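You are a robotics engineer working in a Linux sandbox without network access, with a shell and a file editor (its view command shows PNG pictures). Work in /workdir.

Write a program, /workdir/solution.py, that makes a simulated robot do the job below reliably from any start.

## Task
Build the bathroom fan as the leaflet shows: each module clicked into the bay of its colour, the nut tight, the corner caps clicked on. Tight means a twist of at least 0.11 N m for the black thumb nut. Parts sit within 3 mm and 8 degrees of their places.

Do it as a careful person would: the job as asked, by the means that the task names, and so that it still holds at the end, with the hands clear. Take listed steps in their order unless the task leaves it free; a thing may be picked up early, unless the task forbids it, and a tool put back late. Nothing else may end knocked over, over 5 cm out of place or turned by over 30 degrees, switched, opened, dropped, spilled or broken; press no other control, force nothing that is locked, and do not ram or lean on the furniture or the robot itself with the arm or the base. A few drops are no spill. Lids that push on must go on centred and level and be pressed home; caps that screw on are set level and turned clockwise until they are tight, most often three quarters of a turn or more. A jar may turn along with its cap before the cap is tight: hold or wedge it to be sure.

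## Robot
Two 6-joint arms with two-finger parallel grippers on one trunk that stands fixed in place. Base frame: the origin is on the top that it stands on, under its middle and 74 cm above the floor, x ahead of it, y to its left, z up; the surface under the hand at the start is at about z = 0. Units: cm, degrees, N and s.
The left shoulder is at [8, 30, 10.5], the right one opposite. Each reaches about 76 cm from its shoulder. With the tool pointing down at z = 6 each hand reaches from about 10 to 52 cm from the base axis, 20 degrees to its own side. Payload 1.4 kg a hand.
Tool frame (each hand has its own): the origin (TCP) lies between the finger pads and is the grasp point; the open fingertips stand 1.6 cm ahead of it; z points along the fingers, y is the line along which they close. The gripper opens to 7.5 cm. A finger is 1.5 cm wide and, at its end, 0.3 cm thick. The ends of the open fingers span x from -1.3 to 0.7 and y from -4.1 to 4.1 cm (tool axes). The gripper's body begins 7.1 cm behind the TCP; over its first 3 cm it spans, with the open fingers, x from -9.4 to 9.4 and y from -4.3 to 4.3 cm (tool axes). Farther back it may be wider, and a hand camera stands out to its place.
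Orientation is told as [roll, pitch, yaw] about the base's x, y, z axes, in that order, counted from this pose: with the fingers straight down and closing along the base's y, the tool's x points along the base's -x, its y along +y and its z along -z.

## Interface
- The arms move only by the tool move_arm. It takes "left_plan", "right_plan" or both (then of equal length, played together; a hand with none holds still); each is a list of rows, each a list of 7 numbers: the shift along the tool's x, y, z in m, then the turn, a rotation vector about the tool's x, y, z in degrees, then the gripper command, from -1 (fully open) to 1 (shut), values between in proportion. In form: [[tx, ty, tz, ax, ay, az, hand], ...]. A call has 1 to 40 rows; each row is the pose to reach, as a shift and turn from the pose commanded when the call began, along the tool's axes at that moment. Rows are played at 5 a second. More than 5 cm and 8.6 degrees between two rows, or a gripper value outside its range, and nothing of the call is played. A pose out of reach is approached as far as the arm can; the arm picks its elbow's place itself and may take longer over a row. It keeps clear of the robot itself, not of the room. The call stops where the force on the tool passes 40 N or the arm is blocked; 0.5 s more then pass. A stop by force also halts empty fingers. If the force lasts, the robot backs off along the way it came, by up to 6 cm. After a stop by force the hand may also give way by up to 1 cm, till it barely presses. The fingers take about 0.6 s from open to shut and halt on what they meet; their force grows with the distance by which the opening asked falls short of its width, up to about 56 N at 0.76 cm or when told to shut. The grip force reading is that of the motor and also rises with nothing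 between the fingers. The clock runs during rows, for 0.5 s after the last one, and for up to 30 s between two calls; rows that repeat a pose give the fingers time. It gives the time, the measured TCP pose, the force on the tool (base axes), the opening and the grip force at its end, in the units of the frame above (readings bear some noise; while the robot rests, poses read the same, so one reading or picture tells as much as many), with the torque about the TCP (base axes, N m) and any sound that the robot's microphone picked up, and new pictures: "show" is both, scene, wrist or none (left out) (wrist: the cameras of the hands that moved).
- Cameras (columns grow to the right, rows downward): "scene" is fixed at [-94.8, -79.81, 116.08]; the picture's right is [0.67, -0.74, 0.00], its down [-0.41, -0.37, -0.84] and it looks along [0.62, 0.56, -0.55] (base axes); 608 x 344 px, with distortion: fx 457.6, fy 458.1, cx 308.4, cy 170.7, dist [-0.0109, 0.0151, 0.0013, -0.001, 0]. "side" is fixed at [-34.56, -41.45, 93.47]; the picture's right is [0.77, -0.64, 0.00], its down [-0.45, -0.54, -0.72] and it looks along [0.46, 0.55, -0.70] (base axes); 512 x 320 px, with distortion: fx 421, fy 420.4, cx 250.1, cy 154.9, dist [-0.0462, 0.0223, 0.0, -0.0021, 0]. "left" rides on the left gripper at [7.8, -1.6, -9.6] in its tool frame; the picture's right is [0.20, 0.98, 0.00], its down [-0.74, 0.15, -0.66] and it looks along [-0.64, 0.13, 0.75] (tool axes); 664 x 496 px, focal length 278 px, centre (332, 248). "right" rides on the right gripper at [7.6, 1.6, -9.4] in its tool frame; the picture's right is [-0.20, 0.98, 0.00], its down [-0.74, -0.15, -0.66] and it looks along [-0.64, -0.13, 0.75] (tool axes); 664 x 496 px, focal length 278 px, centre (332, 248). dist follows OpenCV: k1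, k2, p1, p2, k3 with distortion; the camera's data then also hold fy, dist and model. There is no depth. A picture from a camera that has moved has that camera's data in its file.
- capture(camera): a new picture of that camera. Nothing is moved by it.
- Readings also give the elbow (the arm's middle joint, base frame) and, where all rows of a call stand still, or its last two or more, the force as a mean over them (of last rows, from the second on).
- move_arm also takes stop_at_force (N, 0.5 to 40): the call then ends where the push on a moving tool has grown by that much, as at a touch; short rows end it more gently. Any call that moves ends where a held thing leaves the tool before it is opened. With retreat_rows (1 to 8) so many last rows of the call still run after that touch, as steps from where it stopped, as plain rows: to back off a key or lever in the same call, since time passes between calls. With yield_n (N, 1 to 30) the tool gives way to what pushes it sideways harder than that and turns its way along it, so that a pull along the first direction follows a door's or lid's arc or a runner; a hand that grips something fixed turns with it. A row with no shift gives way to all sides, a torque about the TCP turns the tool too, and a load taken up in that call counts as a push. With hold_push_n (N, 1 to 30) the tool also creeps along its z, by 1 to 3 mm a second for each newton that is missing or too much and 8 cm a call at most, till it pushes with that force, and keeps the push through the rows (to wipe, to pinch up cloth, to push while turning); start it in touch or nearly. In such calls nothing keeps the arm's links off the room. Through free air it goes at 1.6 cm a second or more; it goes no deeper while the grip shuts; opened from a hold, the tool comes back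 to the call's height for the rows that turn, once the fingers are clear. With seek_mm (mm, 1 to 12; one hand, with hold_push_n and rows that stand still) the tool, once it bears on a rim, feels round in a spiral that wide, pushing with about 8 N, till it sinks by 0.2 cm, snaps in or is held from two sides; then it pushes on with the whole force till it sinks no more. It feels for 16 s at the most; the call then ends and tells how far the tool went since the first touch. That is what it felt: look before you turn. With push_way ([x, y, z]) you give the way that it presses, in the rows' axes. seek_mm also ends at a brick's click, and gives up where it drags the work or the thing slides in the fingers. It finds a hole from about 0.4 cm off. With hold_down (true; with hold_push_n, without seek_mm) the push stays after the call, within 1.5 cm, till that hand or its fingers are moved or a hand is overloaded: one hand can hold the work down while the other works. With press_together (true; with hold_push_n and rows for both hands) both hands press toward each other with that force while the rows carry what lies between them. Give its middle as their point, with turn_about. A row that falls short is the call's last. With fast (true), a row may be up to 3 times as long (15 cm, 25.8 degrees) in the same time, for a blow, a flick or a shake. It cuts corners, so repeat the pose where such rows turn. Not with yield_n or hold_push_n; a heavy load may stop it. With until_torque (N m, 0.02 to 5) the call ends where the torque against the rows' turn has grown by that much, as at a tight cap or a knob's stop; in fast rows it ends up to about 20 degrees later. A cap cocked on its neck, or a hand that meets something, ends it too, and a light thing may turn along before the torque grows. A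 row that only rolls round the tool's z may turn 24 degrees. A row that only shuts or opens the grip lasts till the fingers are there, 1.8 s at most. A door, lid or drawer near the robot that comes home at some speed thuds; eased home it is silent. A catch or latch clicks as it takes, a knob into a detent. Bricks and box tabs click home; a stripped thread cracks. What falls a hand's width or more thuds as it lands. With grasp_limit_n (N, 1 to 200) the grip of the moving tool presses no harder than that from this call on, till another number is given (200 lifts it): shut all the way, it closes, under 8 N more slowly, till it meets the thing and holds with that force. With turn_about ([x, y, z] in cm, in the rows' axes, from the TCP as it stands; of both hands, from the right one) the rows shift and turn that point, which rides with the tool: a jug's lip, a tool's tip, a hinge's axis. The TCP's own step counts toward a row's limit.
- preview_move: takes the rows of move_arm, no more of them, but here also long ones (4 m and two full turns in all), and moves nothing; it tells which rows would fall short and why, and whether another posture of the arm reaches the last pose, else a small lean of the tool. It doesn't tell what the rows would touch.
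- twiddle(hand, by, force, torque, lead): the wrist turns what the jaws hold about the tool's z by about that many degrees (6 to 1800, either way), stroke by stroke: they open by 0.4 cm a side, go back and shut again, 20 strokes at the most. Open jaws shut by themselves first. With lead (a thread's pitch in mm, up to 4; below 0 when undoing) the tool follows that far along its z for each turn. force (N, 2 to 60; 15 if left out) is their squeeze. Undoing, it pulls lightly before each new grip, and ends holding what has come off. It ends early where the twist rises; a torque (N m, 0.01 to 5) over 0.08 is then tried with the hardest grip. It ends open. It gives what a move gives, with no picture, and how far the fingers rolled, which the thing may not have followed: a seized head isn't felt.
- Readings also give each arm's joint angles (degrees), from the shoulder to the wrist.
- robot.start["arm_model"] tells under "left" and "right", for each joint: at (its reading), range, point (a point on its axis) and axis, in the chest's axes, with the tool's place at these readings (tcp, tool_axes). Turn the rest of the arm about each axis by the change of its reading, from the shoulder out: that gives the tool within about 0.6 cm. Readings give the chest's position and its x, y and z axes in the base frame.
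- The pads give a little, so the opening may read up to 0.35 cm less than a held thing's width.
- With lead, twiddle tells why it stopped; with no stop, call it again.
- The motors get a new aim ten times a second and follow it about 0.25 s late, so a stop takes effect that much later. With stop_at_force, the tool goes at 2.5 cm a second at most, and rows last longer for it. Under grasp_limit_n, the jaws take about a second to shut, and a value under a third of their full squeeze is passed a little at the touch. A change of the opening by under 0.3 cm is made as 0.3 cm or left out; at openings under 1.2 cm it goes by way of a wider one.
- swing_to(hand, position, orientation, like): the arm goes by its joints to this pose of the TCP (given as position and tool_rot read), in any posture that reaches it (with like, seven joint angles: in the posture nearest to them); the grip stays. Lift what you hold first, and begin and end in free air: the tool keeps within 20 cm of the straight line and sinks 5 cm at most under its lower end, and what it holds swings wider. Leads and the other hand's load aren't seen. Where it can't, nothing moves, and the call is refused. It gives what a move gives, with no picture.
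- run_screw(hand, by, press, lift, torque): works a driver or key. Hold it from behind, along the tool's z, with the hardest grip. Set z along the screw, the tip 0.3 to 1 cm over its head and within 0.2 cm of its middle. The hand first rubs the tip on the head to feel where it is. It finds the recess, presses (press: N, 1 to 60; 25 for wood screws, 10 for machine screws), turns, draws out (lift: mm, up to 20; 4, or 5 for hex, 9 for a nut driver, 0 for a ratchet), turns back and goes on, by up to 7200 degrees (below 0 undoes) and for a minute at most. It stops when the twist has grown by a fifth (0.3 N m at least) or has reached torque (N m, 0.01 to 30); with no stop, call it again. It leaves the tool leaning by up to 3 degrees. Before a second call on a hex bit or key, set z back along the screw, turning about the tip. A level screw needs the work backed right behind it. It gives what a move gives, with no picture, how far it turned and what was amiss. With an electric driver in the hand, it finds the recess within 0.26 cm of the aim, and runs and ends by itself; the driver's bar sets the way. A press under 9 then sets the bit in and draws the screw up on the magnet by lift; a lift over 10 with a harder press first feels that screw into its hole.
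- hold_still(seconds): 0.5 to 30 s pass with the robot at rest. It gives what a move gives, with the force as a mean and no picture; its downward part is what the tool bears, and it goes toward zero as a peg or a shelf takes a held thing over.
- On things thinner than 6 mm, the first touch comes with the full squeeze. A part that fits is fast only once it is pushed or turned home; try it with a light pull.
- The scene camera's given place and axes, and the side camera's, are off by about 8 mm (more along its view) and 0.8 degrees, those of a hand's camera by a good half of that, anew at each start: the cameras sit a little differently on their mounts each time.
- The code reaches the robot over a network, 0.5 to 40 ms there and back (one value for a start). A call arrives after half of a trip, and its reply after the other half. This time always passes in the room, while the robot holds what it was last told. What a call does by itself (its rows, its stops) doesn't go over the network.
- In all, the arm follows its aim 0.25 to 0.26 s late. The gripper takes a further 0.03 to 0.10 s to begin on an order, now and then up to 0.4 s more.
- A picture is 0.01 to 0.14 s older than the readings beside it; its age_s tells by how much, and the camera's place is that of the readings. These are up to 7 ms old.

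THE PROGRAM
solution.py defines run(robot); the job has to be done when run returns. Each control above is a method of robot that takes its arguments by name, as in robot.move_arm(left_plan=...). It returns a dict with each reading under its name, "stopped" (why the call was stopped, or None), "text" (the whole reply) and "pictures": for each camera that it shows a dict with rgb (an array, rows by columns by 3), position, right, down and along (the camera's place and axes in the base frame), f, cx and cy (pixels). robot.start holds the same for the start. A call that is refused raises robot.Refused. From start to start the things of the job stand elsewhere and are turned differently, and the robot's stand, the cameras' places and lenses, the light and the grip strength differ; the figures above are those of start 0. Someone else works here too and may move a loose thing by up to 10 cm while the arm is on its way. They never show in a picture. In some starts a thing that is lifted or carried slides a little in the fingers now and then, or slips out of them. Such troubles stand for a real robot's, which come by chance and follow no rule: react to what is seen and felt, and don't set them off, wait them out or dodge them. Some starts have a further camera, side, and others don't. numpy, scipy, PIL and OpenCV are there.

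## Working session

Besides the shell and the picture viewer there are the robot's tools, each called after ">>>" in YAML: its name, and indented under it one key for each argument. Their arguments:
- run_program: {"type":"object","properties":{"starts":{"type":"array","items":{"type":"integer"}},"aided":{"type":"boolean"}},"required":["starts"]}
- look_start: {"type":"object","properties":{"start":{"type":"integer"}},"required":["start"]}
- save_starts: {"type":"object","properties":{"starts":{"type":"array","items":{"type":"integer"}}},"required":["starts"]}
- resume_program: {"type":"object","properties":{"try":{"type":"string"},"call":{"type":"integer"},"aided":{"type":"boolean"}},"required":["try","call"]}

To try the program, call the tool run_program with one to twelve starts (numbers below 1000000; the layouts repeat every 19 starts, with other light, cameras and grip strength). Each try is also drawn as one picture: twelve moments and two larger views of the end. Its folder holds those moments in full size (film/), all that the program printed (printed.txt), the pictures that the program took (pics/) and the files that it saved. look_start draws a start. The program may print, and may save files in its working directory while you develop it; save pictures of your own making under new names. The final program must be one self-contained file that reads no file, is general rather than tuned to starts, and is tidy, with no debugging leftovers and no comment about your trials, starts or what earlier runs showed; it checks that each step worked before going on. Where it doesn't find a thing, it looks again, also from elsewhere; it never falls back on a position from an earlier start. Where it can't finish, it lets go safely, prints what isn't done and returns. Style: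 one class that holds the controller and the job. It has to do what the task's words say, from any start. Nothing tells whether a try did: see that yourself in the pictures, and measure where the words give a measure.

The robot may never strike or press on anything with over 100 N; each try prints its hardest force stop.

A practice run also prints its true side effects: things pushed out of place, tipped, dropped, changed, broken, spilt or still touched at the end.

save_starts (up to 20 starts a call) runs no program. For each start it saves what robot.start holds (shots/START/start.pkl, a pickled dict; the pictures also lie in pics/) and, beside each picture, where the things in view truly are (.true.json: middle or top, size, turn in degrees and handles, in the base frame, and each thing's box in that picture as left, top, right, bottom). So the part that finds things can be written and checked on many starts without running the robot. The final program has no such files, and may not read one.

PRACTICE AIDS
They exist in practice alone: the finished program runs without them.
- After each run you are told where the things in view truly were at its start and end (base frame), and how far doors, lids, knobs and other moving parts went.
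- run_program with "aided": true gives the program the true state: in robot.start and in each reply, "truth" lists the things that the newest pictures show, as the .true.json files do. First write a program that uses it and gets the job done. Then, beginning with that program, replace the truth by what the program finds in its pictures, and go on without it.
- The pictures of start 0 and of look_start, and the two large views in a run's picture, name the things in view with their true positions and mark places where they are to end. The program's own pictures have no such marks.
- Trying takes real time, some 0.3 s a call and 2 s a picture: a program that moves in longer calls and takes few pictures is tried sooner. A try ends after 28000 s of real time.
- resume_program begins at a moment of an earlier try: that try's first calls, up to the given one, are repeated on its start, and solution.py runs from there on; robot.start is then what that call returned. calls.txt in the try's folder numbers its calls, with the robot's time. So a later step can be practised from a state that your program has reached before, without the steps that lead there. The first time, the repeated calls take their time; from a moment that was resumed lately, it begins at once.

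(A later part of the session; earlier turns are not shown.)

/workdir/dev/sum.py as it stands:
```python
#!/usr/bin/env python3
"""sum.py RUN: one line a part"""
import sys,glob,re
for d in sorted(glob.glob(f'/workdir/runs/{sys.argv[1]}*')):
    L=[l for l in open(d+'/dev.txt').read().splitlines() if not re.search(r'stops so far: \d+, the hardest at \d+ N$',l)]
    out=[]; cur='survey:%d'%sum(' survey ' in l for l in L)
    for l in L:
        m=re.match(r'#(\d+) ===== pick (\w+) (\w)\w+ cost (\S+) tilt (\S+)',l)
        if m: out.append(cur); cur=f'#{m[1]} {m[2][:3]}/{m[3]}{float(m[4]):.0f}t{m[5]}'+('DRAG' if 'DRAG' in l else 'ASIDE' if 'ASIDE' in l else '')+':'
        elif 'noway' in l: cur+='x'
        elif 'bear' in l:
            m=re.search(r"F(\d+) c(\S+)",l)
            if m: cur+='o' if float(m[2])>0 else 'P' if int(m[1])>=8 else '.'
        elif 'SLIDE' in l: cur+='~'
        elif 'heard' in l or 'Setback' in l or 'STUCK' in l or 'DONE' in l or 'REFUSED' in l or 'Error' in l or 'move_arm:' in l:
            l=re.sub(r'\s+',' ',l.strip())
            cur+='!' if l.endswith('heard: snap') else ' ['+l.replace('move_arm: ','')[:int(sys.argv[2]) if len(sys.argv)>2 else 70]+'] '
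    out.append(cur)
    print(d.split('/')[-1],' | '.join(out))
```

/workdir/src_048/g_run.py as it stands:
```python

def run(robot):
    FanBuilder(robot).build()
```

```bash
cd /workdir; python3 dev/sum.py 051 230 | cut -c1-330; grep -v "twist 0\|housing q" runs/051_start214/dev.txt | tail -75 | cut -c1-170
```

```text
051_start199 survey:28 | #70 mot/r3t15:..P | #90 imp/r10t40:.... [#108 right hand out of reach, approached as far as the arm can: row 4 (row 4: the arm would meet the robot's body; short by 0.3 cm and 2.0 degrees)]  [Setback: the hand was stopped] . | #120 imp/r0t0:....P | #143 nut/r3t27DRAG: | #163 nut/r1t0:..P | #489 blu/r2t0:
051_start200 survey:12 | #33 mot/l3t10:..P | #52 imp/l2t0:....P | #73 nut/l0t0:..ooP | #402 blu/l0t0:..o.PP!P | #425 bla/l0t0:..oo.P!P | #449 ora/l2t0:...P!P | #473 gre/l2t0:...PP!P | #500 gri/l0t0:.o.P | #522 cap/l3t0:.o..!P | #543 cap/l5t15:..!P | #562 cap/l7t30:..!P | #581 cap/l4t0:..!P [DONE t=1140] 
051_start201 survey:20 [#1 swing_to: heard: thud]  | #30 mot/l5t10:..P | #49 imp/l3t10:...P | #70 nut/l1t5:..P | #396 blu/l5t5:...PP!P | #418 bla/l6t10:..P!P | #441 ora/l7t25:...PP!P | #468 gre/l5t25:..oPP!P | #515 gri/r6t35:.oP | #536 cap/l4t10:..!P | #560 cap/l8t35:.o.!P | #580 cap/l4t5:..!P | #599 cap/l6t20: [Setback: the cap
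051_start204 survey:12 | #33 mot/l3t10:~.o.P | #56 imp/l0t0:....P | #77 nut/l1t0:..ooP | #405 blu/l0t0:..o.PP!P | #430 bla/l0t0:..P!P | #452 ora/l2t5:...P!P | #475 gre/l7t0:...PP!P | #499 gri/l0t0:.o.P | #518 cap/l8t10: [Setback: the cap part isn't where it was]  | #526 cap/l4t0:.o..!P | #547 cap/l3t0:...!P | #567 cap/l3t0:...!P
051_start205 survey:37 [#53 right hand out of reach, approached as far as the arm can: row 3 (row 3: the arm would meet the other arm; short by 1.9 cm and 4.0 degrees)]  [#54 REFUSED swing_to it found no way there; nothing moved]  [Setback: the arm was stopped on its way]  [#55 REFUSED swing_to it found no way there; nothing mov
051_start206 survey:14 | #35 mot/l4t10:.o.P | #56 imp/l3t0:....P | #78 nut/l0t0: [Setback: the nut part isn't where it was]  | #83 nut/l0t0:..P | #409 blu/l1t0:...PPPP! | #435 bla/l2t5:...P!P | #456 ora/l1t0:...P!P | #481 gre/l7t10:..oPPPP! | #507 gri/l1t5:.o.P | #529 cap/l4t5:.o..!P | #550 cap/l5t5:.o.!P | #569 cap/l8t25:..!P |
051_start207 survey:17 | #36 mot/l3t10:..P | #55 imp/l0t0: [Setback: the impeller part isn't where it was]  | #61 imp/l0t0:....P | #82 nut/l1t0:..P | #409 blu/l4t0:..o.PP!Pxxxx | #438 bla/l19t31DRAG: | #455 bla/l1t5:...P!P | #477 ora/l1t0:...P!P | #499 gre/l2t5: [Setback: no clear way leads to the housing] . | #518 gre/l1t0:...P
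051_start208 survey:12 | #34 mot/l6t10:..P | #55 imp/l0t0:....P | #76 nut/l4t0:..P | #404 blu/l1t0:..o.PP!P | #427 bla/l2t0:...P!P | #452 ora/l1t0: [Setback: the orange part has moved]  | #455 ora/l1t0:..oo.P!P | #479 gre/l1t0:...PP!P | #502 gri/l0t0: [Setback: the grille part isn't where it was]  | #509 gri/l5t0:.o.P | #529 cap
051_start209 survey:12 | #32 mot/l3t10:..P | #53 imp/l2t0:....P | #76 nut/l0t0:..ooP | #404 blu/l4t15:..PPPPPPP!P | #438 bla/l1t0:...P!P | #460 ora/l1t0:...P!P | #483 gre/l1t0:..oPP!P | #509 gri/l0t0: [Setback: the grille part isn't where it was]  | #516 gri/l3t0:.o.P | #536 cap/l3t0:.o.!P | #557 cap/l3t0:.o.!P | #577 cap/l3t5:.
051_start210 survey:33 | #76 mot/l3t10:..P | #94 imp/l1t0:....P | #116 nut/l1t0:..Pxxxxxxxxxxxxxxxxxxxx | #459 blu/l9t31DRAG: | #479 blu/l1t0:..o.PP!P | #503 bla/l1t0:..oP!P | #527 ora/l1t0:...P!P | #550 gre/l5t5:...P!P | #574 gri/l1t5:.o.P | #595 cap/l4t5:.!. | #615 cap/l3t0:...!P | #635 cap/l3t5:...!P | #656 cap/l4t5:..!P [DON
051_start214 survey:12 | #35 mot/l2t10:..P | #53 imp/l5t30:...P | #77 nut/l1t5:..P | #403 blu/l1t0: [Setback: the blue part isn't where it was]  | #408 blu/l3t0:...PP!P | #433 bla/l12t25:..P!P | #457 ora/l8t35: [Setback: no clear way leads to the housing]  [#468 left hand out of reach, approached as far as the arm can: row 2 (ro
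051_start220 survey:17 [#1 swing_to: heard: thud]  | #32 mot/l3t10:..P | #52 imp/l2t10:...P | #70 nut/l1t5:..Pxxx | #414 blu/r4t15:...PP!P | #438 bla/r5t25:...P!P | #460 ora/r7t30:..PP!P | #482 gre/l5t25:..oPP!P | #508 gri/r6t35:..P | #533 cap/r8t35:..!P [#552 right hand out of reach, approached as far as the arm can: row 1 (row
#415 blue q0.98 n46 off -0.02 0.01 -0.03 0.0 0.0 -0.2
#415   MISS [-0.1  -0.02 -0.13] elbow 150 True
#417 blue q0.96 n26 off -0.01 0.01 -0.01 0.5 -0.4 -0.3
#417 blue q0.96 n25 off -0.07 0.05 -0.11 0.6 -0.4 -0.1
#420 blue q1.00 n65 off 0.00 0.01 -0.00 0.1 0.0 0.1
#420 blue q1.00 n65 off -0.00 0.02 -0.01 0.5 0.3 0.3
#422   bear blue h0.15 F2 c0.0 -> Fz 5 at [-0.05  0.02  0.33] None
#423   rim correction [ 0.08 -0.02 -0.12]
#424 blue q0.94 n61 off 0.00 0.01 -0.01 0.1 0.0 0.0
#424 blue q0.97 n63 off -0.02 -0.02 -0.06 0.6 1.0 0.1
#425 blue q0.94 n61 off 0.00 0.00 -0.00 0.2 0.0 0.1
#425 blue q1.00 n65 off -0.02 -0.02 -0.05 0.6 0.9 0.2
#426   bear blue h0.15 F2 c0.0 -> Fz 3 at [0.1  0.03 0.12] None
#427   bear blue h0.00 F3 c0.0 -> Fz 5 at [0.1  0.02 0.09] None
#428   bear (press) F9 c0.0 Fz 9 [-0.03  0.01 -0.   -0.01  0.16 -0.07]
#429   bear (press) F14 c0.0 Fz 15 [-0.11 -0.03 -0.05 -0.11  0.07 -0.17]
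  #430 move_arm: heard: snap
#430   bear (press) F19 c0.0 Fz 20 [-0.09 -0.04 -0.17  0.09  0.25  0.03]
#436 black q0.96 n47 off 0.05 -0.11 -0.08 0.1 0.1 -0.4
#436 black in shadow q0.83 n48 off 0.06 -0.09 -0.07 -0.0 0.1 -0.3
#433 ===== pick black left cost 12.1 tilt 25 w 4.5 t=772 [48.41  5.09] -> [41.17  3.41  7.4 ]
#439 black q0.90 n47 off -0.10 -0.13 -0.04 0.1 -0.1 0.6
#439 black in shadow q0.92 n56 off -0.10 -0.12 -0.04 0.2 -0.1 0.6
#439   MISS [ 0.14  0.12 -0.25] elbow 46 True
#440 black q0.90 n43 off -0.04 -0.07 -0.04 0.2 0.1 -0.5
#440 black in shadow q0.91 n52 off -0.04 -0.06 -0.04 0.2 0.1 -0.3
#440   MISS [ 0.28 -0.18  0.15] elbow 48 True
#441 black q0.94 n45 off -0.02 -0.02 -0.04 0.2 0.0 -0.8
#441 black in shadow q0.95 n54 off -0.01 -0.03 -0.04 0.2 0.1 -0.6
#441   MISS [ 0.03  0.01 -0.03] elbow 47 True
#443 black q0.87 n33 off -0.01 0.06 -0.13 0.2 0.0 -0.0
#443 black q0.89 n34 off -0.06 -0.14 -0.25 0.2 0.0 0.0
#446 black q0.95 n78 off -0.00 0.00 -0.00 -0.0 0.2 0.1
#446 black q0.95 n78 off 0.09 0.03 -0.07 0.1 2.0 0.5
#448   bear black h0.15 F2 c0.0 -> Fz 4 at [0.05 0.03 0.38] None
#449   rim correction [ 0.06 -0.01 -0.11]
#450 black q0.95 n78 off -0.00 0.00 -0.01 -0.0 0.2 0.0
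#450 black q0.95 n78 off 0.13 0.03 -0.10 0.1 1.8 0.4
#451 black q0.90 n74 off -0.00 0.00 -0.01 0.0 0.2 -0.0
#451 black q0.90 n74 off 0.11 0.04 -0.08 0.4 1.7 0.6
#452   bear black h0.15 F2 c0.0 -> Fz 5 at [0.09 0.04 0.09] None
#453   bear (press) F9 c0.0 Fz 10 [-0.08  0.02 -0.07 -0.03  0.18 -0.19]
  #454 move_arm: heard: snap
#454   bear (press) F14 c0.0 Fz 14 [-0.12  0.05 -0.24  0.08  0.47 -0.04]
#460 orange q0.93 n50 off 0.05 -1.18 -0.05 0.0 0.1 1.6
#457 ===== pick orange left cost 7.8 tilt 35 w 4.8 t=828 [ 29.88 -15.33] -> [35.07  9.56  7.4 ]
#463 orange q0.98 n53 off 0.14 0.08 0.04 -0.0 0.0 0.6
#463   MISS [-0.08 -0.12 -0.22] elbow 61 True
#464 orange q1.00 n54 off -0.05 -0.06 0.01 -0.1 0.0 -0.2
#464   MISS [0.22 0.16 0.16] elbow 61 True
#465 orange q1.00 n54 off 0.02 -0.00 0.03 -0.0 0.0 0.4
#465   MISS [ 0.03 -0.01 -0.01] elbow 60 True
#467 orange q0.92 n33 off 0.01 0.01 0.01 -0.0 0.6 0.2
#467 orange q0.92 n33 off 0.02 0.00 0.01 -0.0 0.7 0.1
Setback: no clear way leads to the housing
  #468 move_arm: left hand out of reach, approached as far as the arm can: row 2 (row 2: the arm would meet the other arm; short by 1.2 cm and 0.0 degrees)
Traceback (most recent call last):
  File "solution.py", line 2058, in persist
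    return super().persist(*a)
           ~~~~~~~~~~~~~~~^^^^
  File "solution.py", line 1923, in persist
    self.recover(self.worker)
    ~~~~~~~~~~~~^^^^^^^^^^^^^
  File "solution.py", line 1915, in recover
    self.put_aside(arm)
    ~~~~~~~~~~~~~~^^^^^
  File "solution.py", line 1690, in put_aside
    raise self.Stuck(f"there is no room to set the {load.part.kind} part down")
<run_path>.FanBuilder.Stuck: there is no room to set the orange part down
Stopped: there is no room to set the orange part down
  #470 move_arm: left hand out of reach, approached as far as the arm can: row 2 (row 2: the arm would meet the other arm; short by 1.5 cm and 1.0 degrees)
While withdrawing: there is no room to set the orange part down
  #476 move_arm: left hand out of reach, approached as far as the arm can: row 3 (row 3: the arm would meet the other arm; short by 0.6 cm and 0.0 degrees)
Not done: orange, green, grille, cap, cap, cap, cap
STUCK
```

```bash
cd /workdir; wc -l src/*.py; grep -n "def " src/b_arm.py src/f_job.py src/g_run.py
```

```text
   216 src/a_head.py
    11 src/a_init.py
   381 src/b_arm.py
   441 src/c_see.py
    89 src/d_chart.py
   290 src/e_find.py
   557 src/f_job.py
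     3 src/g_run.py
  1988 total
src/b_arm.py:3:    def describe_arm(self, name, number):
src/b_arm.py:21:    def stated_camera(picture):
src/b_arm.py:28:    def read_pose(arm, reply):
src/b_arm.py:33:    def take_readings(self, arm, reply):
src/b_arm.py:42:    def chain(base, angles):
src/b_arm.py:53:    def joints_for(pose):
src/b_arm.py:71:    def levers(posture):
src/b_arm.py:77:    def true_base(self, arm):
src/b_arm.py:80:    def joint_errors(self, arm, posture):
src/b_arm.py:86:    def frames(self, arm, posture):
src/b_arm.py:90:    def tool(self, arm, posture=None):
src/b_arm.py:93:    def true_mount(self, arm):
src/b_arm.py:96:    def posture_for(self, arm, pose):
src/b_arm.py:101:    def leeway(arm, posture):
src/b_arm.py:106:    def ease(self, arm, posture):
src/b_arm.py:110:    def jacobian(self, arm, posture, point):
src/b_arm.py:115:    def bearing(self, arm, point):
src/b_arm.py:118:    def other(self, arm):
src/b_arm.py:123:    def play(self, arm, postures, look=False):
src/b_arm.py:142:    def realign(self, arm):
src/b_arm.py:150:    def in_rows(self, arm, path, stride=4.0):
src/b_arm.py:161:    def straight(self, arm, start, end):
src/b_arm.py:170:    def within_limits(arm, postures):
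src/b_arm.py:173:    def quiver(self, arm, posture, point):
src/b_arm.py:180:    def glide(self, arm, pose, stride=1.5, rocks=0, look=False):
src/b_arm.py:196:    def set_opening(self, arm, width):
src/b_arm.py:202:    def obstacles(self, without=()):
src/b_arm.py:213:    def block_distance(blocks, points):
src/b_arm.py:225:    def balls_on(frames, balls):
src/b_arm.py:230:    def ball_distance(centres, sizes, points):
src/b_arm.py:234:    def hand_balls(arm, width):
src/b_arm.py:239:    def elbow_room(self, arm, postures, width):
src/b_arm.py:255:    def load_points(kind):
src/b_arm.py:262:    def clearance(self, arm, postures, width, without=(), load=None):
src/b_arm.py:282:    def in_plane(self, arm, out, up, least_tilt):
src/b_arm.py:291:    def raised(self, arm, posture, height, reach):
src/b_arm.py:298:    def route(self, arm, goal):
src/b_arm.py:327:    def allowed(self, arm, postures):
src/b_arm.py:341:    def travel(self, arm, goal, then=(), look=False):
src/b_arm.py:357:    def make_room(self, arm, widths):
src/b_arm.py:362:    def reset_opening(self, arm, width):
src/b_arm.py:368:    def tuck(self, arm):
src/b_arm.py:378:    def engage(self, arm):
src/f_job.py:4:    def grasps(kind):
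src/f_job.py:12:    def awkwardness(self, arm, poses, width, height, part):
src/f_job.py:29:    def holds(self, arm, part):
src/f_job.py:46:    def carries(self, holds, part):
src/f_job.py:56:    def on_tip(poses):
src/f_job.py:61:    def way_out(self, part):
src/f_job.py:75:    def drags(self, part):
src/f_job.py:92:    def fitters(self, part):
src/f_job.py:97:    def ways(self, part):
src/f_job.py:99:        def in_order(ways):
src/f_job.py:112:    def above(self, arm, pose, height):
src/f_job.py:124:    def sight_load(self, view, doubt):
src/f_job.py:129:    def read_lettering(self, view):
src/f_job.py:143:    def follow_part(self, arm, reply, part, slack):
src/f_job.py:150:    def approach(self, part, way):
src/f_job.py:170:    def pick(self, part, way):
src/f_job.py:189:    def width_error(arm, load):
src/f_job.py:194:    def grip(self, arm, load):
src/f_job.py:203:    def watch_load(self, arm, reply, doubt=(0.03, 0.01, 0.03, 0.1, 0.3, 0.4)):
src/f_job.py:216:    def carry(self, arm, goal, height):
src/f_job.py:224:    def release(self, arm):
src/f_job.py:232:    def free_spots(self, part, arms):
src/f_job.py:240:    def put_aside(self, arm):
src/f_job.py:259:    def drag(self, part, way):
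src/f_job.py:272:    def fetch(self, part):
src/f_job.py:289:    def headroom(part):
src/f_job.py:295:    def push(self, arm, pose, force, rocks=6, circle=0.0, swivel=0.0, stride=0.35):
src/f_job.py:315:    def bear(self, arm, goal, height, force, **motion):
src/f_job.py:321:    def misfit(self, arm, trouble):
src/f_job.py:326:    def aim(self, view, seat):
src/f_job.py:334:    def line_up(self, arm, seat, height):
src/f_job.py:346:    def feel_rim(self, arm, target, rim):
src/f_job.py:355:    def work_in(self, arm, target):
src/f_job.py:370:    def press_top(self, arm, part):
src/f_job.py:385:    def take_back(self, arm, part):
src/f_job.py:392:    def put_in(self, arm, part):
src/f_job.py:418:    def stroke(self, arm, nut):
src/f_job.py:430:    def tighten(self, arm, nut):
src/f_job.py:468:    def recover(self, arm):
src/f_job.py:485:    def persist(self, step, *arguments):
src/f_job.py:497:    def get_bearings(self):
src/f_job.py:515:    def fit(self, part):
src/f_job.py:534:    def set_down(self, arm):
src/f_job.py:542:    def build(self):
src/g_run.py:2:def run(robot):
```

```bash
cd /workdir; sed -n 120,381p src/b_arm.py
```

```text
    # ------------------------------------------------------------------ moving

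    def play(self, arm, postures, look=False):
        """Sends the arm through the postures, one a row, and gives the last reply."""
        postures = np.vstack([self.in_rows(arm, leg, 4.8) for leg in zip([arm.command, *postures], postures)])
        while len(postures):
            rows = np.linalg.inv(self.chain(arm.base, arm.command)[-1]) @ self.chain(arm.base, postures[:40])[-1]
            spins = Rotation.from_matrix(rows[:, :3, :3]).as_rotvec(degrees=True)
            count = max(1, int(np.cumprod(np.linalg.norm(spins, axis=1) < 100).sum()))
            plan = np.c_[rows[:, :3, 3] / 100, spins, np.full(len(rows), arm.grip)][:count]
            last = count == len(postures)
            reply = self.robot.move_arm(**{arm.name + "_plan": plan.tolist()},
                                        show="wrist" if look and last else "none")
            self.take_readings(arm, reply)
            arm.command, postures = postures[count - 1], postures[count:]
            reply["halted"] = bool(reply["stopped"]) or "out of reach" in reply["text"]
            if reply["halted"]:
                self.realign(arm)
                break
        return reply

    def realign(self, arm):
        """Makes the commanded pose known again, as the pose that the arm is in."""
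        arm.command, arm.adrift = arm.posture, False
        try:
            self.take_readings(arm, self.robot.swing_to(hand=arm.name, **arm.stance))
        except self.robot.Refused:
            arm.adrift = True

    def in_rows(self, arm, path, stride=4.0):
        """The path through these postures cut into rows of at most that stride (one, or one for each leg)."""
        path = np.array(path)
        poses = self.chain(arm.base, path)[-1]
        far = np.linalg.norm(np.diff(poses[:, :3, 3], axis=0), axis=1)
        spin = np.degrees(Rotation.from_matrix(poses[1:, :3, :3] @ np.swapaxes(poses[:-1, :3, :3], 1, 2)).magnitude())
        swing = np.abs(np.diff(path, axis=0)).max(1)
        time = np.r_[0, np.cumsum(np.max([far, spin * 0.58, swing * 0.45], 0) / stride + 1e-6)]
        marks = np.linspace(0, time[-1], int(np.ceil(time[-1])) + 1)[1:]
        return list(np.stack([np.interp(marks, time, joint) for joint in path.T], 1))

    def straight(self, arm, start, end):
        """Postures along the straight line between two postures' tool poses."""
        first = self.tool(arm, start)
        twist = twist_between(first, self.tool(arm, end))
        path = self.posture_for(arm, np.array([twisted(first, twist * k) for k in np.linspace(0, 1, 9)]))
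        path = np.where(np.isnan(path), np.linspace(start, end, 9), path)
        return self.within_limits(arm, path)

    @staticmethod
    def within_limits(arm, postures):
        return np.clip(postures, arm.limits[:, 0] + 2.2, arm.limits[:, 1] - 2.2)

    def quiver(self, arm, posture, point):
        """A small rocking about a point that stirs every joint, and so frees it of its friction."""
        jacobian = self.jacobian(arm, posture, point)
        options = np.array([(1, *signs) for signs in itertools.product((1, -1), repeat=5)]) * [.8, 1, 1, 1, 1, 1]
        best = options[np.argmin(np.linalg.norm(options @ jacobian[:3].T, axis=1))]
        return best - np.linalg.pinv(jacobian[:3]) @ jacobian[:3] @ best

    def glide(self, arm, pose, stride=1.5, rocks=0, look=False):
        """Takes the tool straight to a pose; with rocks, it dies down there so that friction leaves no error."""
        goal = self.posture_for(arm, pose)
        if self.leeway(arm, goal) < -3:
            raise self.Setback("a pose is out of reach")
        goal = self.within_limits(arm, goal + arm.trim)
        rows = self.in_rows(arm, [arm.command, *self.straight(arm, arm.command, goal)], stride)
        quiver = self.quiver(arm, goal, pose[:3, 3] + pose[:3, 2])
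        rows += [goal + quiver * 1.4 * (1 - k / rocks) * (-1) ** k for k in range(rocks)] + [goal]
        reply = self.play(arm, self.within_limits(arm, np.array(rows)), look)
        if rocks and not reply["halted"]:
            lag = goal - arm.posture
            if np.abs(lag).max() < 1.2:
                arm.trim += 0.5 * (lag - arm.trim)
        return reply

    def set_opening(self, arm, width):
        arm.grip = float(np.clip(1 - 2 * width / FULL_OPENING, -1, 1))
        return self.play(arm, [arm.command] * 2)

    # ------------------------------------------------------------------ keeping clear

    def obstacles(self, without=()):
        """Rows of (x, y, heading, half x, half y, radius, top) for all that is known to stand on the table."""
        rows = MAST + [(*self.true_base(arm)[:2, 3], 0, *size) for arm in self.arms for size in (BASE_PLATE, (0, 0, 3.8, 5))]
        for thing in self.parts + [self.housing]:
            if thing.pose is not None and not any(thing is other for other in without):
                for x, y, *size, top in BLOCKS[thing.kind]:
                    centre = thing.pose @ [x, y, top, 1]
                    rows.append((*centre[:2], heading(thing.pose), *size, centre[2]))
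        return np.array(rows)

    @staticmethod
    def block_distance(blocks, points):
        x, y, angle, half_x, half_y, radius, top = blocks.T.astype(np.float32)
        points = points.astype(np.float32)
        dx, dy = points[..., :1] - x, points[..., 1:2] - y
        cos, sin = np.cos(np.radians(angle)), np.sin(np.radians(angle))
        u, v = np.abs(dx * cos + dy * sin) - half_x, np.abs(dy * cos - dx * sin) - half_y
        beside = np.hypot(np.maximum(u, 0), np.maximum(v, 0)) + np.minimum(np.maximum(u, v), 0) - radius
        above = points[..., 2:] - top
        outside = np.hypot(np.maximum(beside, 0), np.maximum(above, 0))
        return (outside + np.minimum(np.maximum(beside, above), 0)).min(-1)

    @staticmethod
    def balls_on(frames, balls):
        """Where balls are that ride on these frames."""
        return np.concatenate([carried(frames[int(ball[0])], ball[None, 1:4]) for ball in balls], -2)

    @staticmethod
    def ball_distance(centres, sizes, points):
        return (np.linalg.norm(points[..., None, :] - centres[..., None, :, :], axis=-1) - sizes).min(-1)

    @staticmethod
    def hand_balls(arm, width):
        """Balls that cover the fingers and then the rest of the hand; the camera's is the last."""
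        finger = FINGER_BALLS + [0, width / 2, 0, 0]
        return np.vstack([finger, finger * [1, -1, 1, 1], HAND_BALLS, np.r_[arm.mount[:3, 3] - 1.1 * arm.mount[:3, 2], CAMERA_SIZE]])

    def elbow_room(self, arm, postures, width):
        """For each posture, how far it is from where the robot would hold the arm back from itself."""
        partner, hand = self.other(arm), self.hand_balls(arm, width)
        frames, partner_frames = self.chain(arm.base, postures), self.chain(partner.base, partner.parked)
        centres = np.concatenate([carried(frames[-1], hand[:, :3]), self.balls_on(frames, LINK_BALLS[5:])], 1)
        sizes = np.r_[hand[:, 3] - np.r_[[0] * 2 * len(FINGER_BALLS), [0.4] * len(HAND_BALLS), 1.5], LINK_BALLS[5:, 4] - 0.2]
        standing = np.vstack(
            [FOOT_BALLS, np.c_[self.balls_on(partner_frames, ROOT_BALLS), ROOT_BALLS[:, 4]],
             np.c_[self.balls_on(partner_frames, LINK_BALLS[4:]), LINK_BALLS[4:, 4] + 2],
             np.c_[carried(partner_frames[-1], np.array([[-4.4, 0, -11], [-1, 0, -3.5], [7, 0, -10]])), [8.5, 8.5, 6.5]]]
            + [BASE_BALLS + np.r_[each.base[:3, 3], 0] for each in self.arms])
        room = self.ball_distance(standing[:, :3], standing[:, 3], centres) - sizes
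        own = self.ball_distance(self.balls_on(frames, ROOT_BALLS), ROOT_BALLS[:, 4], centres) - sizes
        return np.minimum(room.min(1), np.delete(own, len(hand), 1).min(1))

    @staticmethod
    def load_points(kind):
        """Points on the outside of a held part."""
        points = np.vstack([block_corners(block) for block in BLOCKS[kind]])
        if kind == "grille":
            return np.vstack([points, np.stack(grid(span(8, 1.2), span(8, 1.2), [0.0]), 1)])
        return points[::3] if len(points) > 8 else points

    def clearance(self, arm, postures, width, without=(), load=None):
        """For each posture, the room that the fingers have, the rest of the arm, and all of it with its load.

        "wary" is the room left if the unexplored parts of the table were sheer walls.
        """
        frames, on_tool = self.frames(arm, postures), self.hand_balls(arm, width)
        held = np.zeros((0, 3)) if load is None else carried(load.pose, self.load_points(load.part.kind))
        centres = np.concatenate([carried(frames[-1], np.vstack([held, on_tool[:, :3]])), self.balls_on(frames, LINK_BALLS)], 1)
        sizes = np.r_[np.zeros(len(held)), on_tool[:, 3], LINK_BALLS[:, 4]]
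        sheer, sloped = self.unexplored_distance(centres)
        room = np.minimum(self.block_distance(self.obstacles(without), centres), sloped)
        if self.housing.pose is not None:
            in_well = WELL - np.linalg.norm(centres[..., :2] - self.housing.pose[:2, 3], axis=-1)
            inside = (in_well > 0) & (centres[..., 2] < PLATE + 1)
            room[inside] = np.hypot(in_well, np.maximum(centres[..., 2] - PLATE, 0))[inside]
        body = len(held) + 2 * len(FINGER_BALLS)
        off_all, own = np.minimum(room, centres[..., 2]) - sizes, self.elbow_room(arm, postures, width)
        return Record(fingers=(room - sizes)[:, len(held):body].min(1), body=off_all[:, body:].min(1), own=own,
                      all=np.minimum(off_all.min(1), own + 0.3), wary=(sheer - sizes).min(1))

    def in_plane(self, arm, out, up, least_tilt):
        """Shoulder, elbow and wrist angles for a TCP so far out and up, the hand tilted forward as need be."""
        tilts = np.asarray(least_tilt)[..., None] + np.arange(0, 75, 3)
        postures = self.joints_for(shift(np.asarray(out)[..., None], 0, np.asarray(up)[..., None] - arm.base[2, 3])
                                   @ turn("y", -tilts) @ FINGERS_DOWN)
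        postures[np.abs(postures[..., 0]) > 1] = np.nan
        first = np.argmax(self.ease(arm, postures) > 5, -1)
        return np.take_along_axis(postures, first[..., None, None], -2)[..., 0, 1:4]

    def raised(self, arm, posture, height, reach):
        """A posture like that one with the hand at least so high and at most so far out."""
        out, _, up = self.chain(shift(z=arm.base[2, 3]), posture * [0, 1, 1, 1, 0, 0])[-1][:3, 3]
        bends = self.in_plane(arm, min(out, reach), max(up, height), (180 - posture[1:4].sum()) / 2)
        result = np.r_[posture[0], bends, posture[4:]]
        return result if self.leeway(arm, result) > 0 else posture

    def route(self, arm, goal):
        """The clearest of the short ways to a posture, in fine steps, and the room at each step."""
        start, best = arm.command, None
        width = max(arm.width, FULL_OPENING * (1 - arm.grip) / 2)
        without = [arm.load.part] if arm.load else []
        ways = [[]]
        for reach, height in itertools.product((99, 36, 26, 19), (8, 12, 16, 21, 27, 34)):
            first, last = (self.raised(arm, end, height, reach) for end in (start, goal))
            if reach == 99:
                ways.append([first, last])
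            else:
                ways.append([self.raised(arm, start, height, 99), first, last, self.raised(arm, goal, height, 99)])
        for vias in ways:
            corners = [start, *vias, goal]
            path = np.vstack([np.linspace(a, b, 2 + int(np.abs(b - a).max() / 1.8))
                              for a, b in zip(corners, corners[1:])])
            room = self.clearance(arm, path, width, without, arm.load)
            gone = np.r_[0, np.cumsum(np.abs(np.diff(path, axis=0)).max(1))]
            cost = gone[-1]
            for have, weight in ((room.all, 500), (room.wary, 12)):
                wanted = np.minimum(2.0, np.minimum(have[0] + 0.12 * gone, have[-1] + 0.12 * (gone[-1] - gone)))
                cost += weight * np.max(wanted - have)
            safe = room.all.min() > min(0.5, room.all[0] - 0.25, room.all[-1] - 0.25)
            if safe and (best is None or cost < best.cost):
                best = Record(cost=cost, path=path, room=room.all)
                if cost < gone[-1] + 20:
                    break
        return best

    def allowed(self, arm, postures):
        """Whether the robot's own check lets the arm through these postures."""
        postures = np.array(postures)[np.unique(np.linspace(0, len(postures) - 1, 40).round().astype(int))]
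        rows = np.linalg.inv(self.chain(arm.base, arm.command)[-1]) @ self.chain(arm.base, postures)[-1]
        spins = Rotation.from_matrix(rows[:, :3, :3]).as_rotvec(degrees=True)
        for last, spin in zip(spins, spins[1:]):
            if np.linalg.norm(spin - last) > 200:
                spin *= 1 - 360 / np.linalg.norm(spin)
        plan = np.c_[rows[:, :3, 3] / 100, spins, np.full(len(rows), arm.grip)]
        try:
            return "fall short" not in self.robot.preview_move(**{arm.name + "_plan": plan.tolist()})["text"]
        except self.robot.Refused:
            return True

    def travel(self, arm, goal, then=(), look=False):
        """Goes to a posture if a clear way leads there and on through the postures "then"; else gives None."""
        if arm.adrift:
            self.realign(arm)
        goal = self.within_limits(arm, goal)
        way = self.route(arm, goal)
        if way is None:
            return None
        rows = self.in_rows(arm, way.path, np.clip(0.6 + 0.8 * way.room[1:], 1.4, 4.0)) + [goal] * (3 if look else 1)
        if not self.allowed(arm, rows + list(then)):
            return None
        reply = self.play(arm, rows, look)
        if reply["halted"]:
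            raise self.Setback("the arm was stopped on its way")
        return reply

    def make_room(self, arm, widths):
        """Lifts the hand if it is close to anything at one of these openings."""
        if min(self.clearance(arm, arm.posture[None], width, load=arm.load).all[0] for width in widths) < 1.5:
            self.glide(arm, self.above(arm, self.tool(arm), 4.0))

    def reset_opening(self, arm, width):
        """Changes the opening of an empty hand in free air."""
        if abs(arm.width - width) > 0.3:
            self.make_room(arm, np.linspace(arm.width, width, 4))
            self.set_opening(arm, width)

    def tuck(self, arm):
        """Draws an arm up and in, and as far to its own side as the table is known to be clear."""
        postures = np.array([np.r_[arm.home[0] + arm.side * aside, self.in_plane(arm, out, 31.0, 0.0), 0, 0]
                             for aside, out in ((90, 20.0), (60, 23.0), (45, 20.0), (30, 19.0), (15, 19.0), (0, 23.0))])
        clear = self.clearance(arm, postures, FULL_OPENING).wary > 2
        for posture in np.vstack([postures[clear], postures[-1:]]):
            if np.abs(posture - arm.command).max() < 1 or self.travel(arm, posture):
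                break
        arm.parked = arm.command

    def engage(self, arm):
        """Makes room for an arm's work."""
        self.tuck(self.other(arm))
        self.worker = arm
```

```bash
cd /workdir; sed -n 1,293p src/f_job.py
```

```text
    # ------------------------------------------------------------------ choosing grasps

    @staticmethod
    def grasps(kind):
        """The tool's poses in a part's own frame from which it can be gripped, their tilts and its widths."""
        shape = KINDS[kind]
        yaw, tilt = grid(np.arange(0, 360, 360 / shape.grips), np.arange(-30, 41, 5))
        height = shape.nip + 0.55 * np.cos(np.radians(tilt)) + 0.65 * np.abs(np.sin(np.radians(tilt)))
        poses = shift(z=height) @ turn("z", yaw) @ turn("y", -tilt) @ FINGERS_DOWN @ shift(z=-1.0)
        return poses, tilt, 2 * shape.radius + 2 * np.abs(poses[:, :2, 1]) @ shape.half

    def awkwardness(self, arm, poses, width, height, part):
        """What it costs to work at these poses and so far above them; infinite where it can't be done."""
        postures, lifted = both = self.posture_for(arm, shift(z=[[0], [height]]) @ poses)
        leeway, ease = self.leeway(arm, both).min(0), self.ease(arm, both).min(0)
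        cost = np.full(len(poses), np.inf)
        for opening in np.unique(width):
            ok = (leeway > 2.5) & (width == opening)
            if ok.any():
                room = self.clearance(arm, postures[ok], opening, [part])
                own = np.minimum(room.own, self.elbow_room(arm, lifted[ok], opening))
                cost[ok] = (np.maximum(9 - ease[ok], 0) * 0.6 + np.abs(postures[ok, 5]) / 90
                            + np.maximum(0.5 - room.fingers, 0) * 12 + np.maximum(1.5 - room.body, 0) * 5
                            + np.maximum(1.3 - own, 0) * 10 + np.clip(2 - room.wary, 0, 12) * 0.7
                            + np.maximum(np.array([[0.4], [0.7]]) - [room.body, own], 0).sum(0) * 20
                            + np.where(np.min([room.fingers, room.body, own], 0) < -0.2, np.inf, 0))
        return cost

    def holds(self, arm, part):
        """The ways in which an arm can pick a part up, the best first."""
        grasps, tilts, widths = self.grasps(part.kind)
        poses = part.pose @ grasps
        costs = self.awkwardness(arm, poses, widths + 1.4, 1.5, part) + np.abs(tilts) / 6 + 0.5 * (widths - widths.min())
        eyes = (shift(z=2.0) @ poses @ arm.mount)[:, None, :3, 3]
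        sight_lines = part.pose[:3, 3] + (eyes - part.pose[:3, 3]) * np.linspace(0.1, 0.9, 17)[:, None]
        costs += np.clip(-6 * self.block_distance(self.obstacles([part]), sight_lines).min(1), 0, 9)
        if part.kind == "motor":
            costs += 2 * grasps[:, 0, 1] ** 2
        if part.kind == "toppled motor":
            costs += 25 * (0.65 + grasps[:, 0, 2])
        for pose in part.tried:
            costs += 3 * ((poses[:, :3, :3] * pose[:3, :3]).sum((1, 2)) > 2.9)
        return [Record(arm=arm, grasp=grasps[k], width=widths[k], opening=widths[k] + 1.6, goal=None, step=None, cost=costs[k])
                for k in np.argsort(costs) if np.isfinite(costs[k])]

    def carries(self, holds, part):
        """The ways in which these holds of one arm let it put a part in, the best first."""
        shape, ways = KINDS[part.kind], []
        grasps, widths = np.array([hold.grasp for hold in holds]), np.array([hold.width for hold in holds])
        for seat in self.housing.pose @ part.seat @ turn("z", np.arange(shape.folds) * 360 / shape.folds) if holds else []:
            costs = self.awkwardness(holds[0].arm, seat @ grasps, widths + 0.8, shape.entry - shape.seat + 0.6, part)
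            ways += [Record(**dict(vars(hold), goal=seat, cost=hold.cost + cost)) for hold, cost in zip(holds, costs) if np.isfinite(cost)]
        return sorted(ways, key=lambda way: way.cost)

    @staticmethod
    def on_tip(poses):
        """The tool turned as in these poses, with the lowest corner of the shut fingers at the origin."""
        turned = shift(*np.moveaxis(-poses[..., :3, 3], -1, 0)) @ poses
        return turned @ shift(np.clip(8 * poses[..., 2, 0], -0.5, 0.5), 0, -1.55)

    def way_out(self, part):
        """The shift along the table that takes a cramped part to where it is gripped best; None if there is none."""
        steps = arc([0, 0, 0], 1.0, 24)[:, None, :3] * np.arange(0, 10.1, 0.5)[:, None]
        outline = carried(part.pose, block_corners(BLOCKS[part.kind][0]))[::2] + [0, 0, 0.1]
        room = self.block_distance(self.obstacles([part]), steps[..., None, :] + outline).min(2)
        free = np.cumprod((room > min(0.8, room[0, 0] - 0.1)) & (self.on_chart(self.margins[0], steps + part.pose[:3, 3]) > -3), 1) > 0
        best, place = Record(cost=np.inf, step=None), part.pose
        for step in steps[:, 8::4][free[:, 8::4]]:
            part.pose = shift(*step) @ place
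            cost = min((way.cost for way in self.holds(self.fitters(part)[0], part)), default=np.inf) + np.linalg.norm(step) / 4
            best = min(best, Record(cost=cost, step=step), key=lambda option: option.cost)
        part.pose = place
        return best.step

    def drags(self, part):
        """The ways in which the shut fingers, pressed on a low part's top, can draw it out of a cramped place."""
        step, ways = self.way_out(part) if KINDS[part.kind].top < 3 else None, []
        if step is None:
            return ways
        yaw, tilt, lean = grid(np.arange(0, 360, 10), np.arange(-40, 51, 5), span(30, 5))
        poses = (shift(*part.pose[:3, 3] - 0.3 * step / np.linalg.norm(step) + [0, 0, KINDS[part.kind].top])
                 @ self.on_tip(turn("z", yaw) @ turn("x", lean) @ turn("y", -tilt) @ FINGERS_DOWN))
        for arm in self.arms:
            costs = np.hypot(tilt, lean) / 12
            for share in (0, 0.25, 0.5, 1):
                ok = np.isfinite(costs)
                costs[ok] += self.awkwardness(arm, shift(*share * step) @ poses[ok], np.zeros(ok.sum()), 1.5, part) / (1 + 3 * share)
            ways += [Record(arm=arm, grasp=np.linalg.solve(part.pose, poses[k]), opening=0, step=step, cost=costs[k])
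                     for k in np.argsort(costs)[:20] if np.isfinite(costs[k])]
        return ways

    def fitters(self, part):
        """The arms that reach a part's seat, the handier one first."""
        seat = (self.housing.pose @ part.seat)[:3, 3]
        return [arm for k, arm in enumerate(self.arms_near(seat)) if k == 0 or np.linalg.norm(seat[:2] - arm.base[:2, 3]) < 54]

    def ways(self, part):
        """The ways to put a part in, to put it aside to a better place or to drag it there, the best first."""
        def in_order(ways):
            return sorted(ways, key=lambda way: way.cost + 3 * (way.arm is not self.worker))

        ways = []
        for arm in self.arms:
            holds = self.holds(arm, part)
            if any(arm is fitter for fitter in self.fitters(part)):
                ways += self.carries(holds, part)[:8]
            ways += [Record(**dict(vars(hold), cost=hold.cost + 10 + 10 * part.moves)) for hold in holds[:5]]
        yield from in_order(way for way in ways if way.cost < 22)
        yield from in_order(self.drags(part))
        yield from in_order(way for way in ways if way.cost >= 22)

    def above(self, arm, pose, height):
        """The pose raised by so much, and tilted forward if the arm can't get there otherwise."""
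        sideways = turn("z", self.bearing(arm, (pose @ shift(*np.negative(TOOL)))[:3, 3]))[:3, 1]
        tilts = np.arange(0, 60, 2)
        options = np.array([twisted(shift(z=height) @ pose, np.r_[0, 0, 0, -tilt * sideways]) for tilt in tilts])
        postures = self.posture_for(arm, options)
        if self.leeway(arm, postures).max() < -3:
            raise self.Setback("a pose is out of reach")
        return options[np.argmax(np.minimum(self.ease(arm, postures), 2.5) - 0.3 * tilts)]

    # ------------------------------------------------------------------ picking up

    def sight_load(self, view, doubt):
        """Fits the held part's shape; "doubt" tells along and about the tool's axes how far it may have moved."""
        axes = np.kron(np.eye(2), view.tool[:3, :3]) * doubt
        return self.match(view, view.load.part, view.tool @ view.load.pose, axes @ axes.T) or Record(quality=0, count=0)

    def read_lettering(self, view):
        """Edge samples on the held part's lettering, which tell it from any background."""
        shape, pose = KINDS[view.load.part.kind], view.tool @ view.load.pose
        points = np.stack(grid(*[span(max(half - 0.2, 0), 0.06) for half in shape.half], [shape.top]), 1)
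        points = points[self.unhidden(view.camera[:3, 3], carried(pose, points), self.screens(view, view.load.part), 0.2)]
        if len(points) < 2:
            return view.load.lettering
        shade = self.sample(view.image, self.pixels(view, carried(pose, points + 0.04 * np.r_[np.eye(2, 3), -np.eye(2, 3)][:, None]))).sum(2)
        angle = np.arctan2(shade[0] - shade[2], shade[3] - shade[1])
        edges = np.c_[points, np.cos(angle), np.sin(angle), 0 * angle, 1 + 0 * angle]
        offsets, contrast = self.edge_offsets(view, *self.projected(view, edges, pose), edges[:, 6], 1.5)
        edges = edges[(np.abs(offsets) < 0.3) & (contrast > max(0.5 * contrast.max(), 25))]
        return edges[::1 + len(edges) // 50]

    def follow_part(self, arm, reply, part, slack):
        """Measures the part anew in a reply's picture, and tells whether it is seen there."""
        fit = self.sight_part(self.view_of(arm, reply), part, slack)
        if fit:
            self.place_part(part, fit)
        return fit is not None

    def approach(self, part, way):
        """Brings the hand over a part and measures the part from there; gives False if the arm can't get there."""
        arm, place, pose = way.arm, part.pose, part.pose @ way.grasp
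        self.engage(arm)
        self.reset_opening(arm, way.opening)
        hover = self.above(arm, pose, self.headroom(part))
        reply = self.travel(arm, self.posture_for(arm, hover), then=[self.posture_for(arm, pose)], look=True)
        if reply is None:
            return False
        if not any(self.follow_part(arm, reply, part, slack + self.vagueness(arm)) for slack in (0.4, 1.2)):
            self.lose(part, part.pose)
            part.tried.append(pose)
            raise self.Setback(f"the {part.kind} part isn't where it was")
        part.looks += 1
        if np.any(np.abs(twist_between(place, part.pose)) > [1.3, 1.3, 9, 9, 9, 20 * part.looks]):
            raise self.Setback(f"the {part.kind} part has moved")
        part.tried.append(pose)
        self.glide(arm, self.above(arm, part.pose @ way.grasp, 2.5))
        return True

    def pick(self, part, way):
        """Picks up the part that the hand hovers over."""
        arm = way.arm
        self.glide(arm, shift(z=1.2) @ part.pose @ way.grasp)
        for tolerance in (1, 1.3, 2, 2.5, 3, 4):
            self.follow_part(arm, self.glide(arm, part.pose @ way.grasp, rocks=8, look=True), part, 0.3)
            miss = np.linalg.solve(part.pose @ way.grasp, self.tool(arm))[:3, 3]
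            if (np.abs(miss) / [0.15, 0.25, 0.15] < tolerance).all():
                break
        else:
            raise self.Setback(f"the fingers don't get to the {part.kind} part")
        held = np.linalg.solve(self.tool(arm), part.pose)
        held[:3, 3] -= [0, (held @ [0, 0, KINDS[part.kind].nip + 0.5, 1])[1], 0]
        self.grip(arm, Record(part=part, pose=held, width=way.width - 0.1, lettering=np.zeros((0, 7))))
        view = self.watch_load(arm, self.glide(arm, self.above(arm, self.tool(arm), 3.0), look=True),
                               [0.06, 0.08, 0.06, 0.7, 0.7, 2.5])
        arm.load.lettering = self.read_lettering(view)

    @staticmethod
    def width_error(arm, load):
        """By how much the opening is off the part's width; the toppled motor may be held by its lugs."""
        lugs = 2 * (LUG.middle + LUG.half[0] - KINDS["motor"].radius) * (load.part.kind == "toppled motor")
        return max(load.width - arm.width, arm.width - load.width - lugs)

    def grip(self, arm, load):
        """Shuts the fingers on a part, and opens them again if they meet anything else."""
        self.set_opening(arm, 0)
        if self.width_error(arm, load) > 0.3:
            self.set_opening(arm, max(arm.width, load.width) + 1.4)
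            self.lose(load.part, load.part.pose)
            raise self.Setback(f"the fingers didn't get hold of the {load.part.kind} part")
        arm.load, load.part.pose, load.part.sighting = load, None, None

    def watch_load(self, arm, reply, doubt=(0.03, 0.01, 0.03, 0.1, 0.3, 0.4)):
        """Makes sure that the part is in the fingers, follows it if it has slid there, and gives the view."""
        load, view = arm.load, self.view_of(arm, reply)
        if self.width_error(arm, load) > 0.35:
            raise self.Setback(f"the {load.part.kind} part isn't held as it should be")
        pitch = 3.0 if load.part.kind in ("motor", "grille") or len(load.lettering) else 0.8
        spin = 6.0 if KINDS[load.part.kind].radius else 1.0
        near, far = self.sight_load(view, doubt), self.sight_load(view, [0.25, 0.06, 0.3, 0.8, pitch, spin])
        fit = far if far.quality > 0.7 and far.count > 1.45 * near.count else near
        if fit.quality > 0.55:
            load.pose = np.linalg.solve(view.tool, fit.pose)
        return view

    def carry(self, arm, goal, height):
        """Brings the held part to so far above a pose; gives False if the arm can't get there."""
        at_goal = goal @ np.linalg.inv(arm.load.pose)
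        reply = self.travel(arm, self.posture_for(arm, self.above(arm, at_goal, height)), look=True)
        if reply is not None:
            self.watch_load(arm, reply)
        return reply is not None

    def release(self, arm):
        """Opens the fingers while they still bear lightly on the held part, and lifts the hand off it."""
        load, part = arm.load, arm.load.part
        self.push(arm, self.tool(arm), 2, rocks=0)
        part.pose, arm.load = self.housing.pose @ part.seat if part.fitted else self.tool(arm) @ load.pose, None
        self.set_opening(arm, max(arm.width, load.width) + 1.0)
        self.glide(arm, self.above(arm, self.tool(arm), self.headroom(part)))

    def free_spots(self, part, arms):
        """Places on the table with room for a part, those that these arms reach best first."""
        points = np.dstack([CHART, 0 * self.table])[::3, ::3].reshape(-1, 3)
        size = np.hypot(*np.vstack([block_corners(block) for block in BLOCKS[part.kind]])[:, :2].T).max()
        room = np.minimum(self.on_chart(self.margins[0], points), self.block_distance(self.obstacles([part]), points)) - size
        cost = np.maximum(6 - room, 0) * 2 + sum((np.linalg.norm(points - arm.base[:3, 3], axis=1) - 29) ** 2 / 20 for arm in arms)
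        return [shift(*points[k]) for k in np.argsort(cost) if room[k] > 1.5]

    def put_aside(self, arm):
        """Sets the held part down on a free spot; the toppled motor, if need be, only steep enough to right itself, or flat."""
        load, slants, stances = arm.load, np.zeros(1), np.eye(4)
        if load.part.kind == "toppled motor":
            slants = np.array([0, 12, 24, 34, 90])
            stances = shift(z=2.06 * np.sin(np.radians(slants))) @ turn("y", slants) @ np.linalg.inv(ON_ITS_SIDE)
        spots = self.free_spots(load.part, [arm, self.fitters(load.part)[0]])[:80:2 * len(slants)]
        poses = (np.reshape(spots, (-1, 1, 1, 4, 4)) @ turn("z", np.arange(0, 360, 20)[:, None]) @ stances).reshape(-1, 4, 4)
        costs = self.awkwardness(arm, poses @ np.linalg.inv(load.pose), np.full(len(poses), load.width + 1), 2.5, load.part)
        costs += np.resize(slants, len(costs)) / 3
        for k in np.argsort(costs + np.arange(len(poses)) / 100)[:30:3]:
            if np.isfinite(costs[k]) and self.carry(arm, poses[k], 2.5):
                self.glide(arm, shift(z=0.4) @ poses[k] @ np.linalg.inv(load.pose))
                self.bear(arm, poses[k], -0.1, 4)
                self.release(arm)
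                load.part.moves += 1
                return
        raise self.Stuck(f"there is no room to set the {load.part.kind} part down")

    def drag(self, part, way):
        """Draws the part that the hand hovers over along the table."""
        arm = way.arm
        self.follow_part(arm, self.glide(arm, shift(z=1.2) @ part.pose @ way.grasp, rocks=8, look=True), part, 0.3)
        touch = part.pose @ way.grasp
        self.glide(arm, shift(z=0.4) @ touch, rocks=6)
        self.push(arm, touch, 4)
        touch[2, 3] = self.tool(arm)[2, 3]
        for share in np.linspace(0, 1, 7)[1:]:
            self.push(arm, shift(*share * way.step) @ touch, 4, rocks=0)
        self.glide(arm, self.above(arm, self.tool(arm), 4.0))
        self.lose(part, shift(*way.step) @ part.pose)

    def fetch(self, part):
        """Picks a part up so that it can be put in, and gives the way; None if something else had to be done first."""
        for way in self.ways(part):
            if not way.arm.known:
                return self.learn_arm(way.arm)
            if self.approach(part, way):
                if way.step is not None:
                    return self.drag(part, way)
                self.pick(part, way)
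                if way.goal is not None:
                    return way
                self.put_aside(way.arm)
                return self.lose(part, part.pose) if part.kind == "toppled motor" else None
        self.lose(part, part.pose)
        raise self.Setback(f"no arm can get the {part.kind} part to its place")

    @staticmethod
    def headroom(part):
        """How far the fingers have to rise from a part to be clear of it."""
        return max(4.0, max(block[-1] for block in BLOCKS[part.kind.split()[-1]]) - KINDS[part.kind].nip + 0.6)

    # ------------------------------------------------------------------ putting in
```

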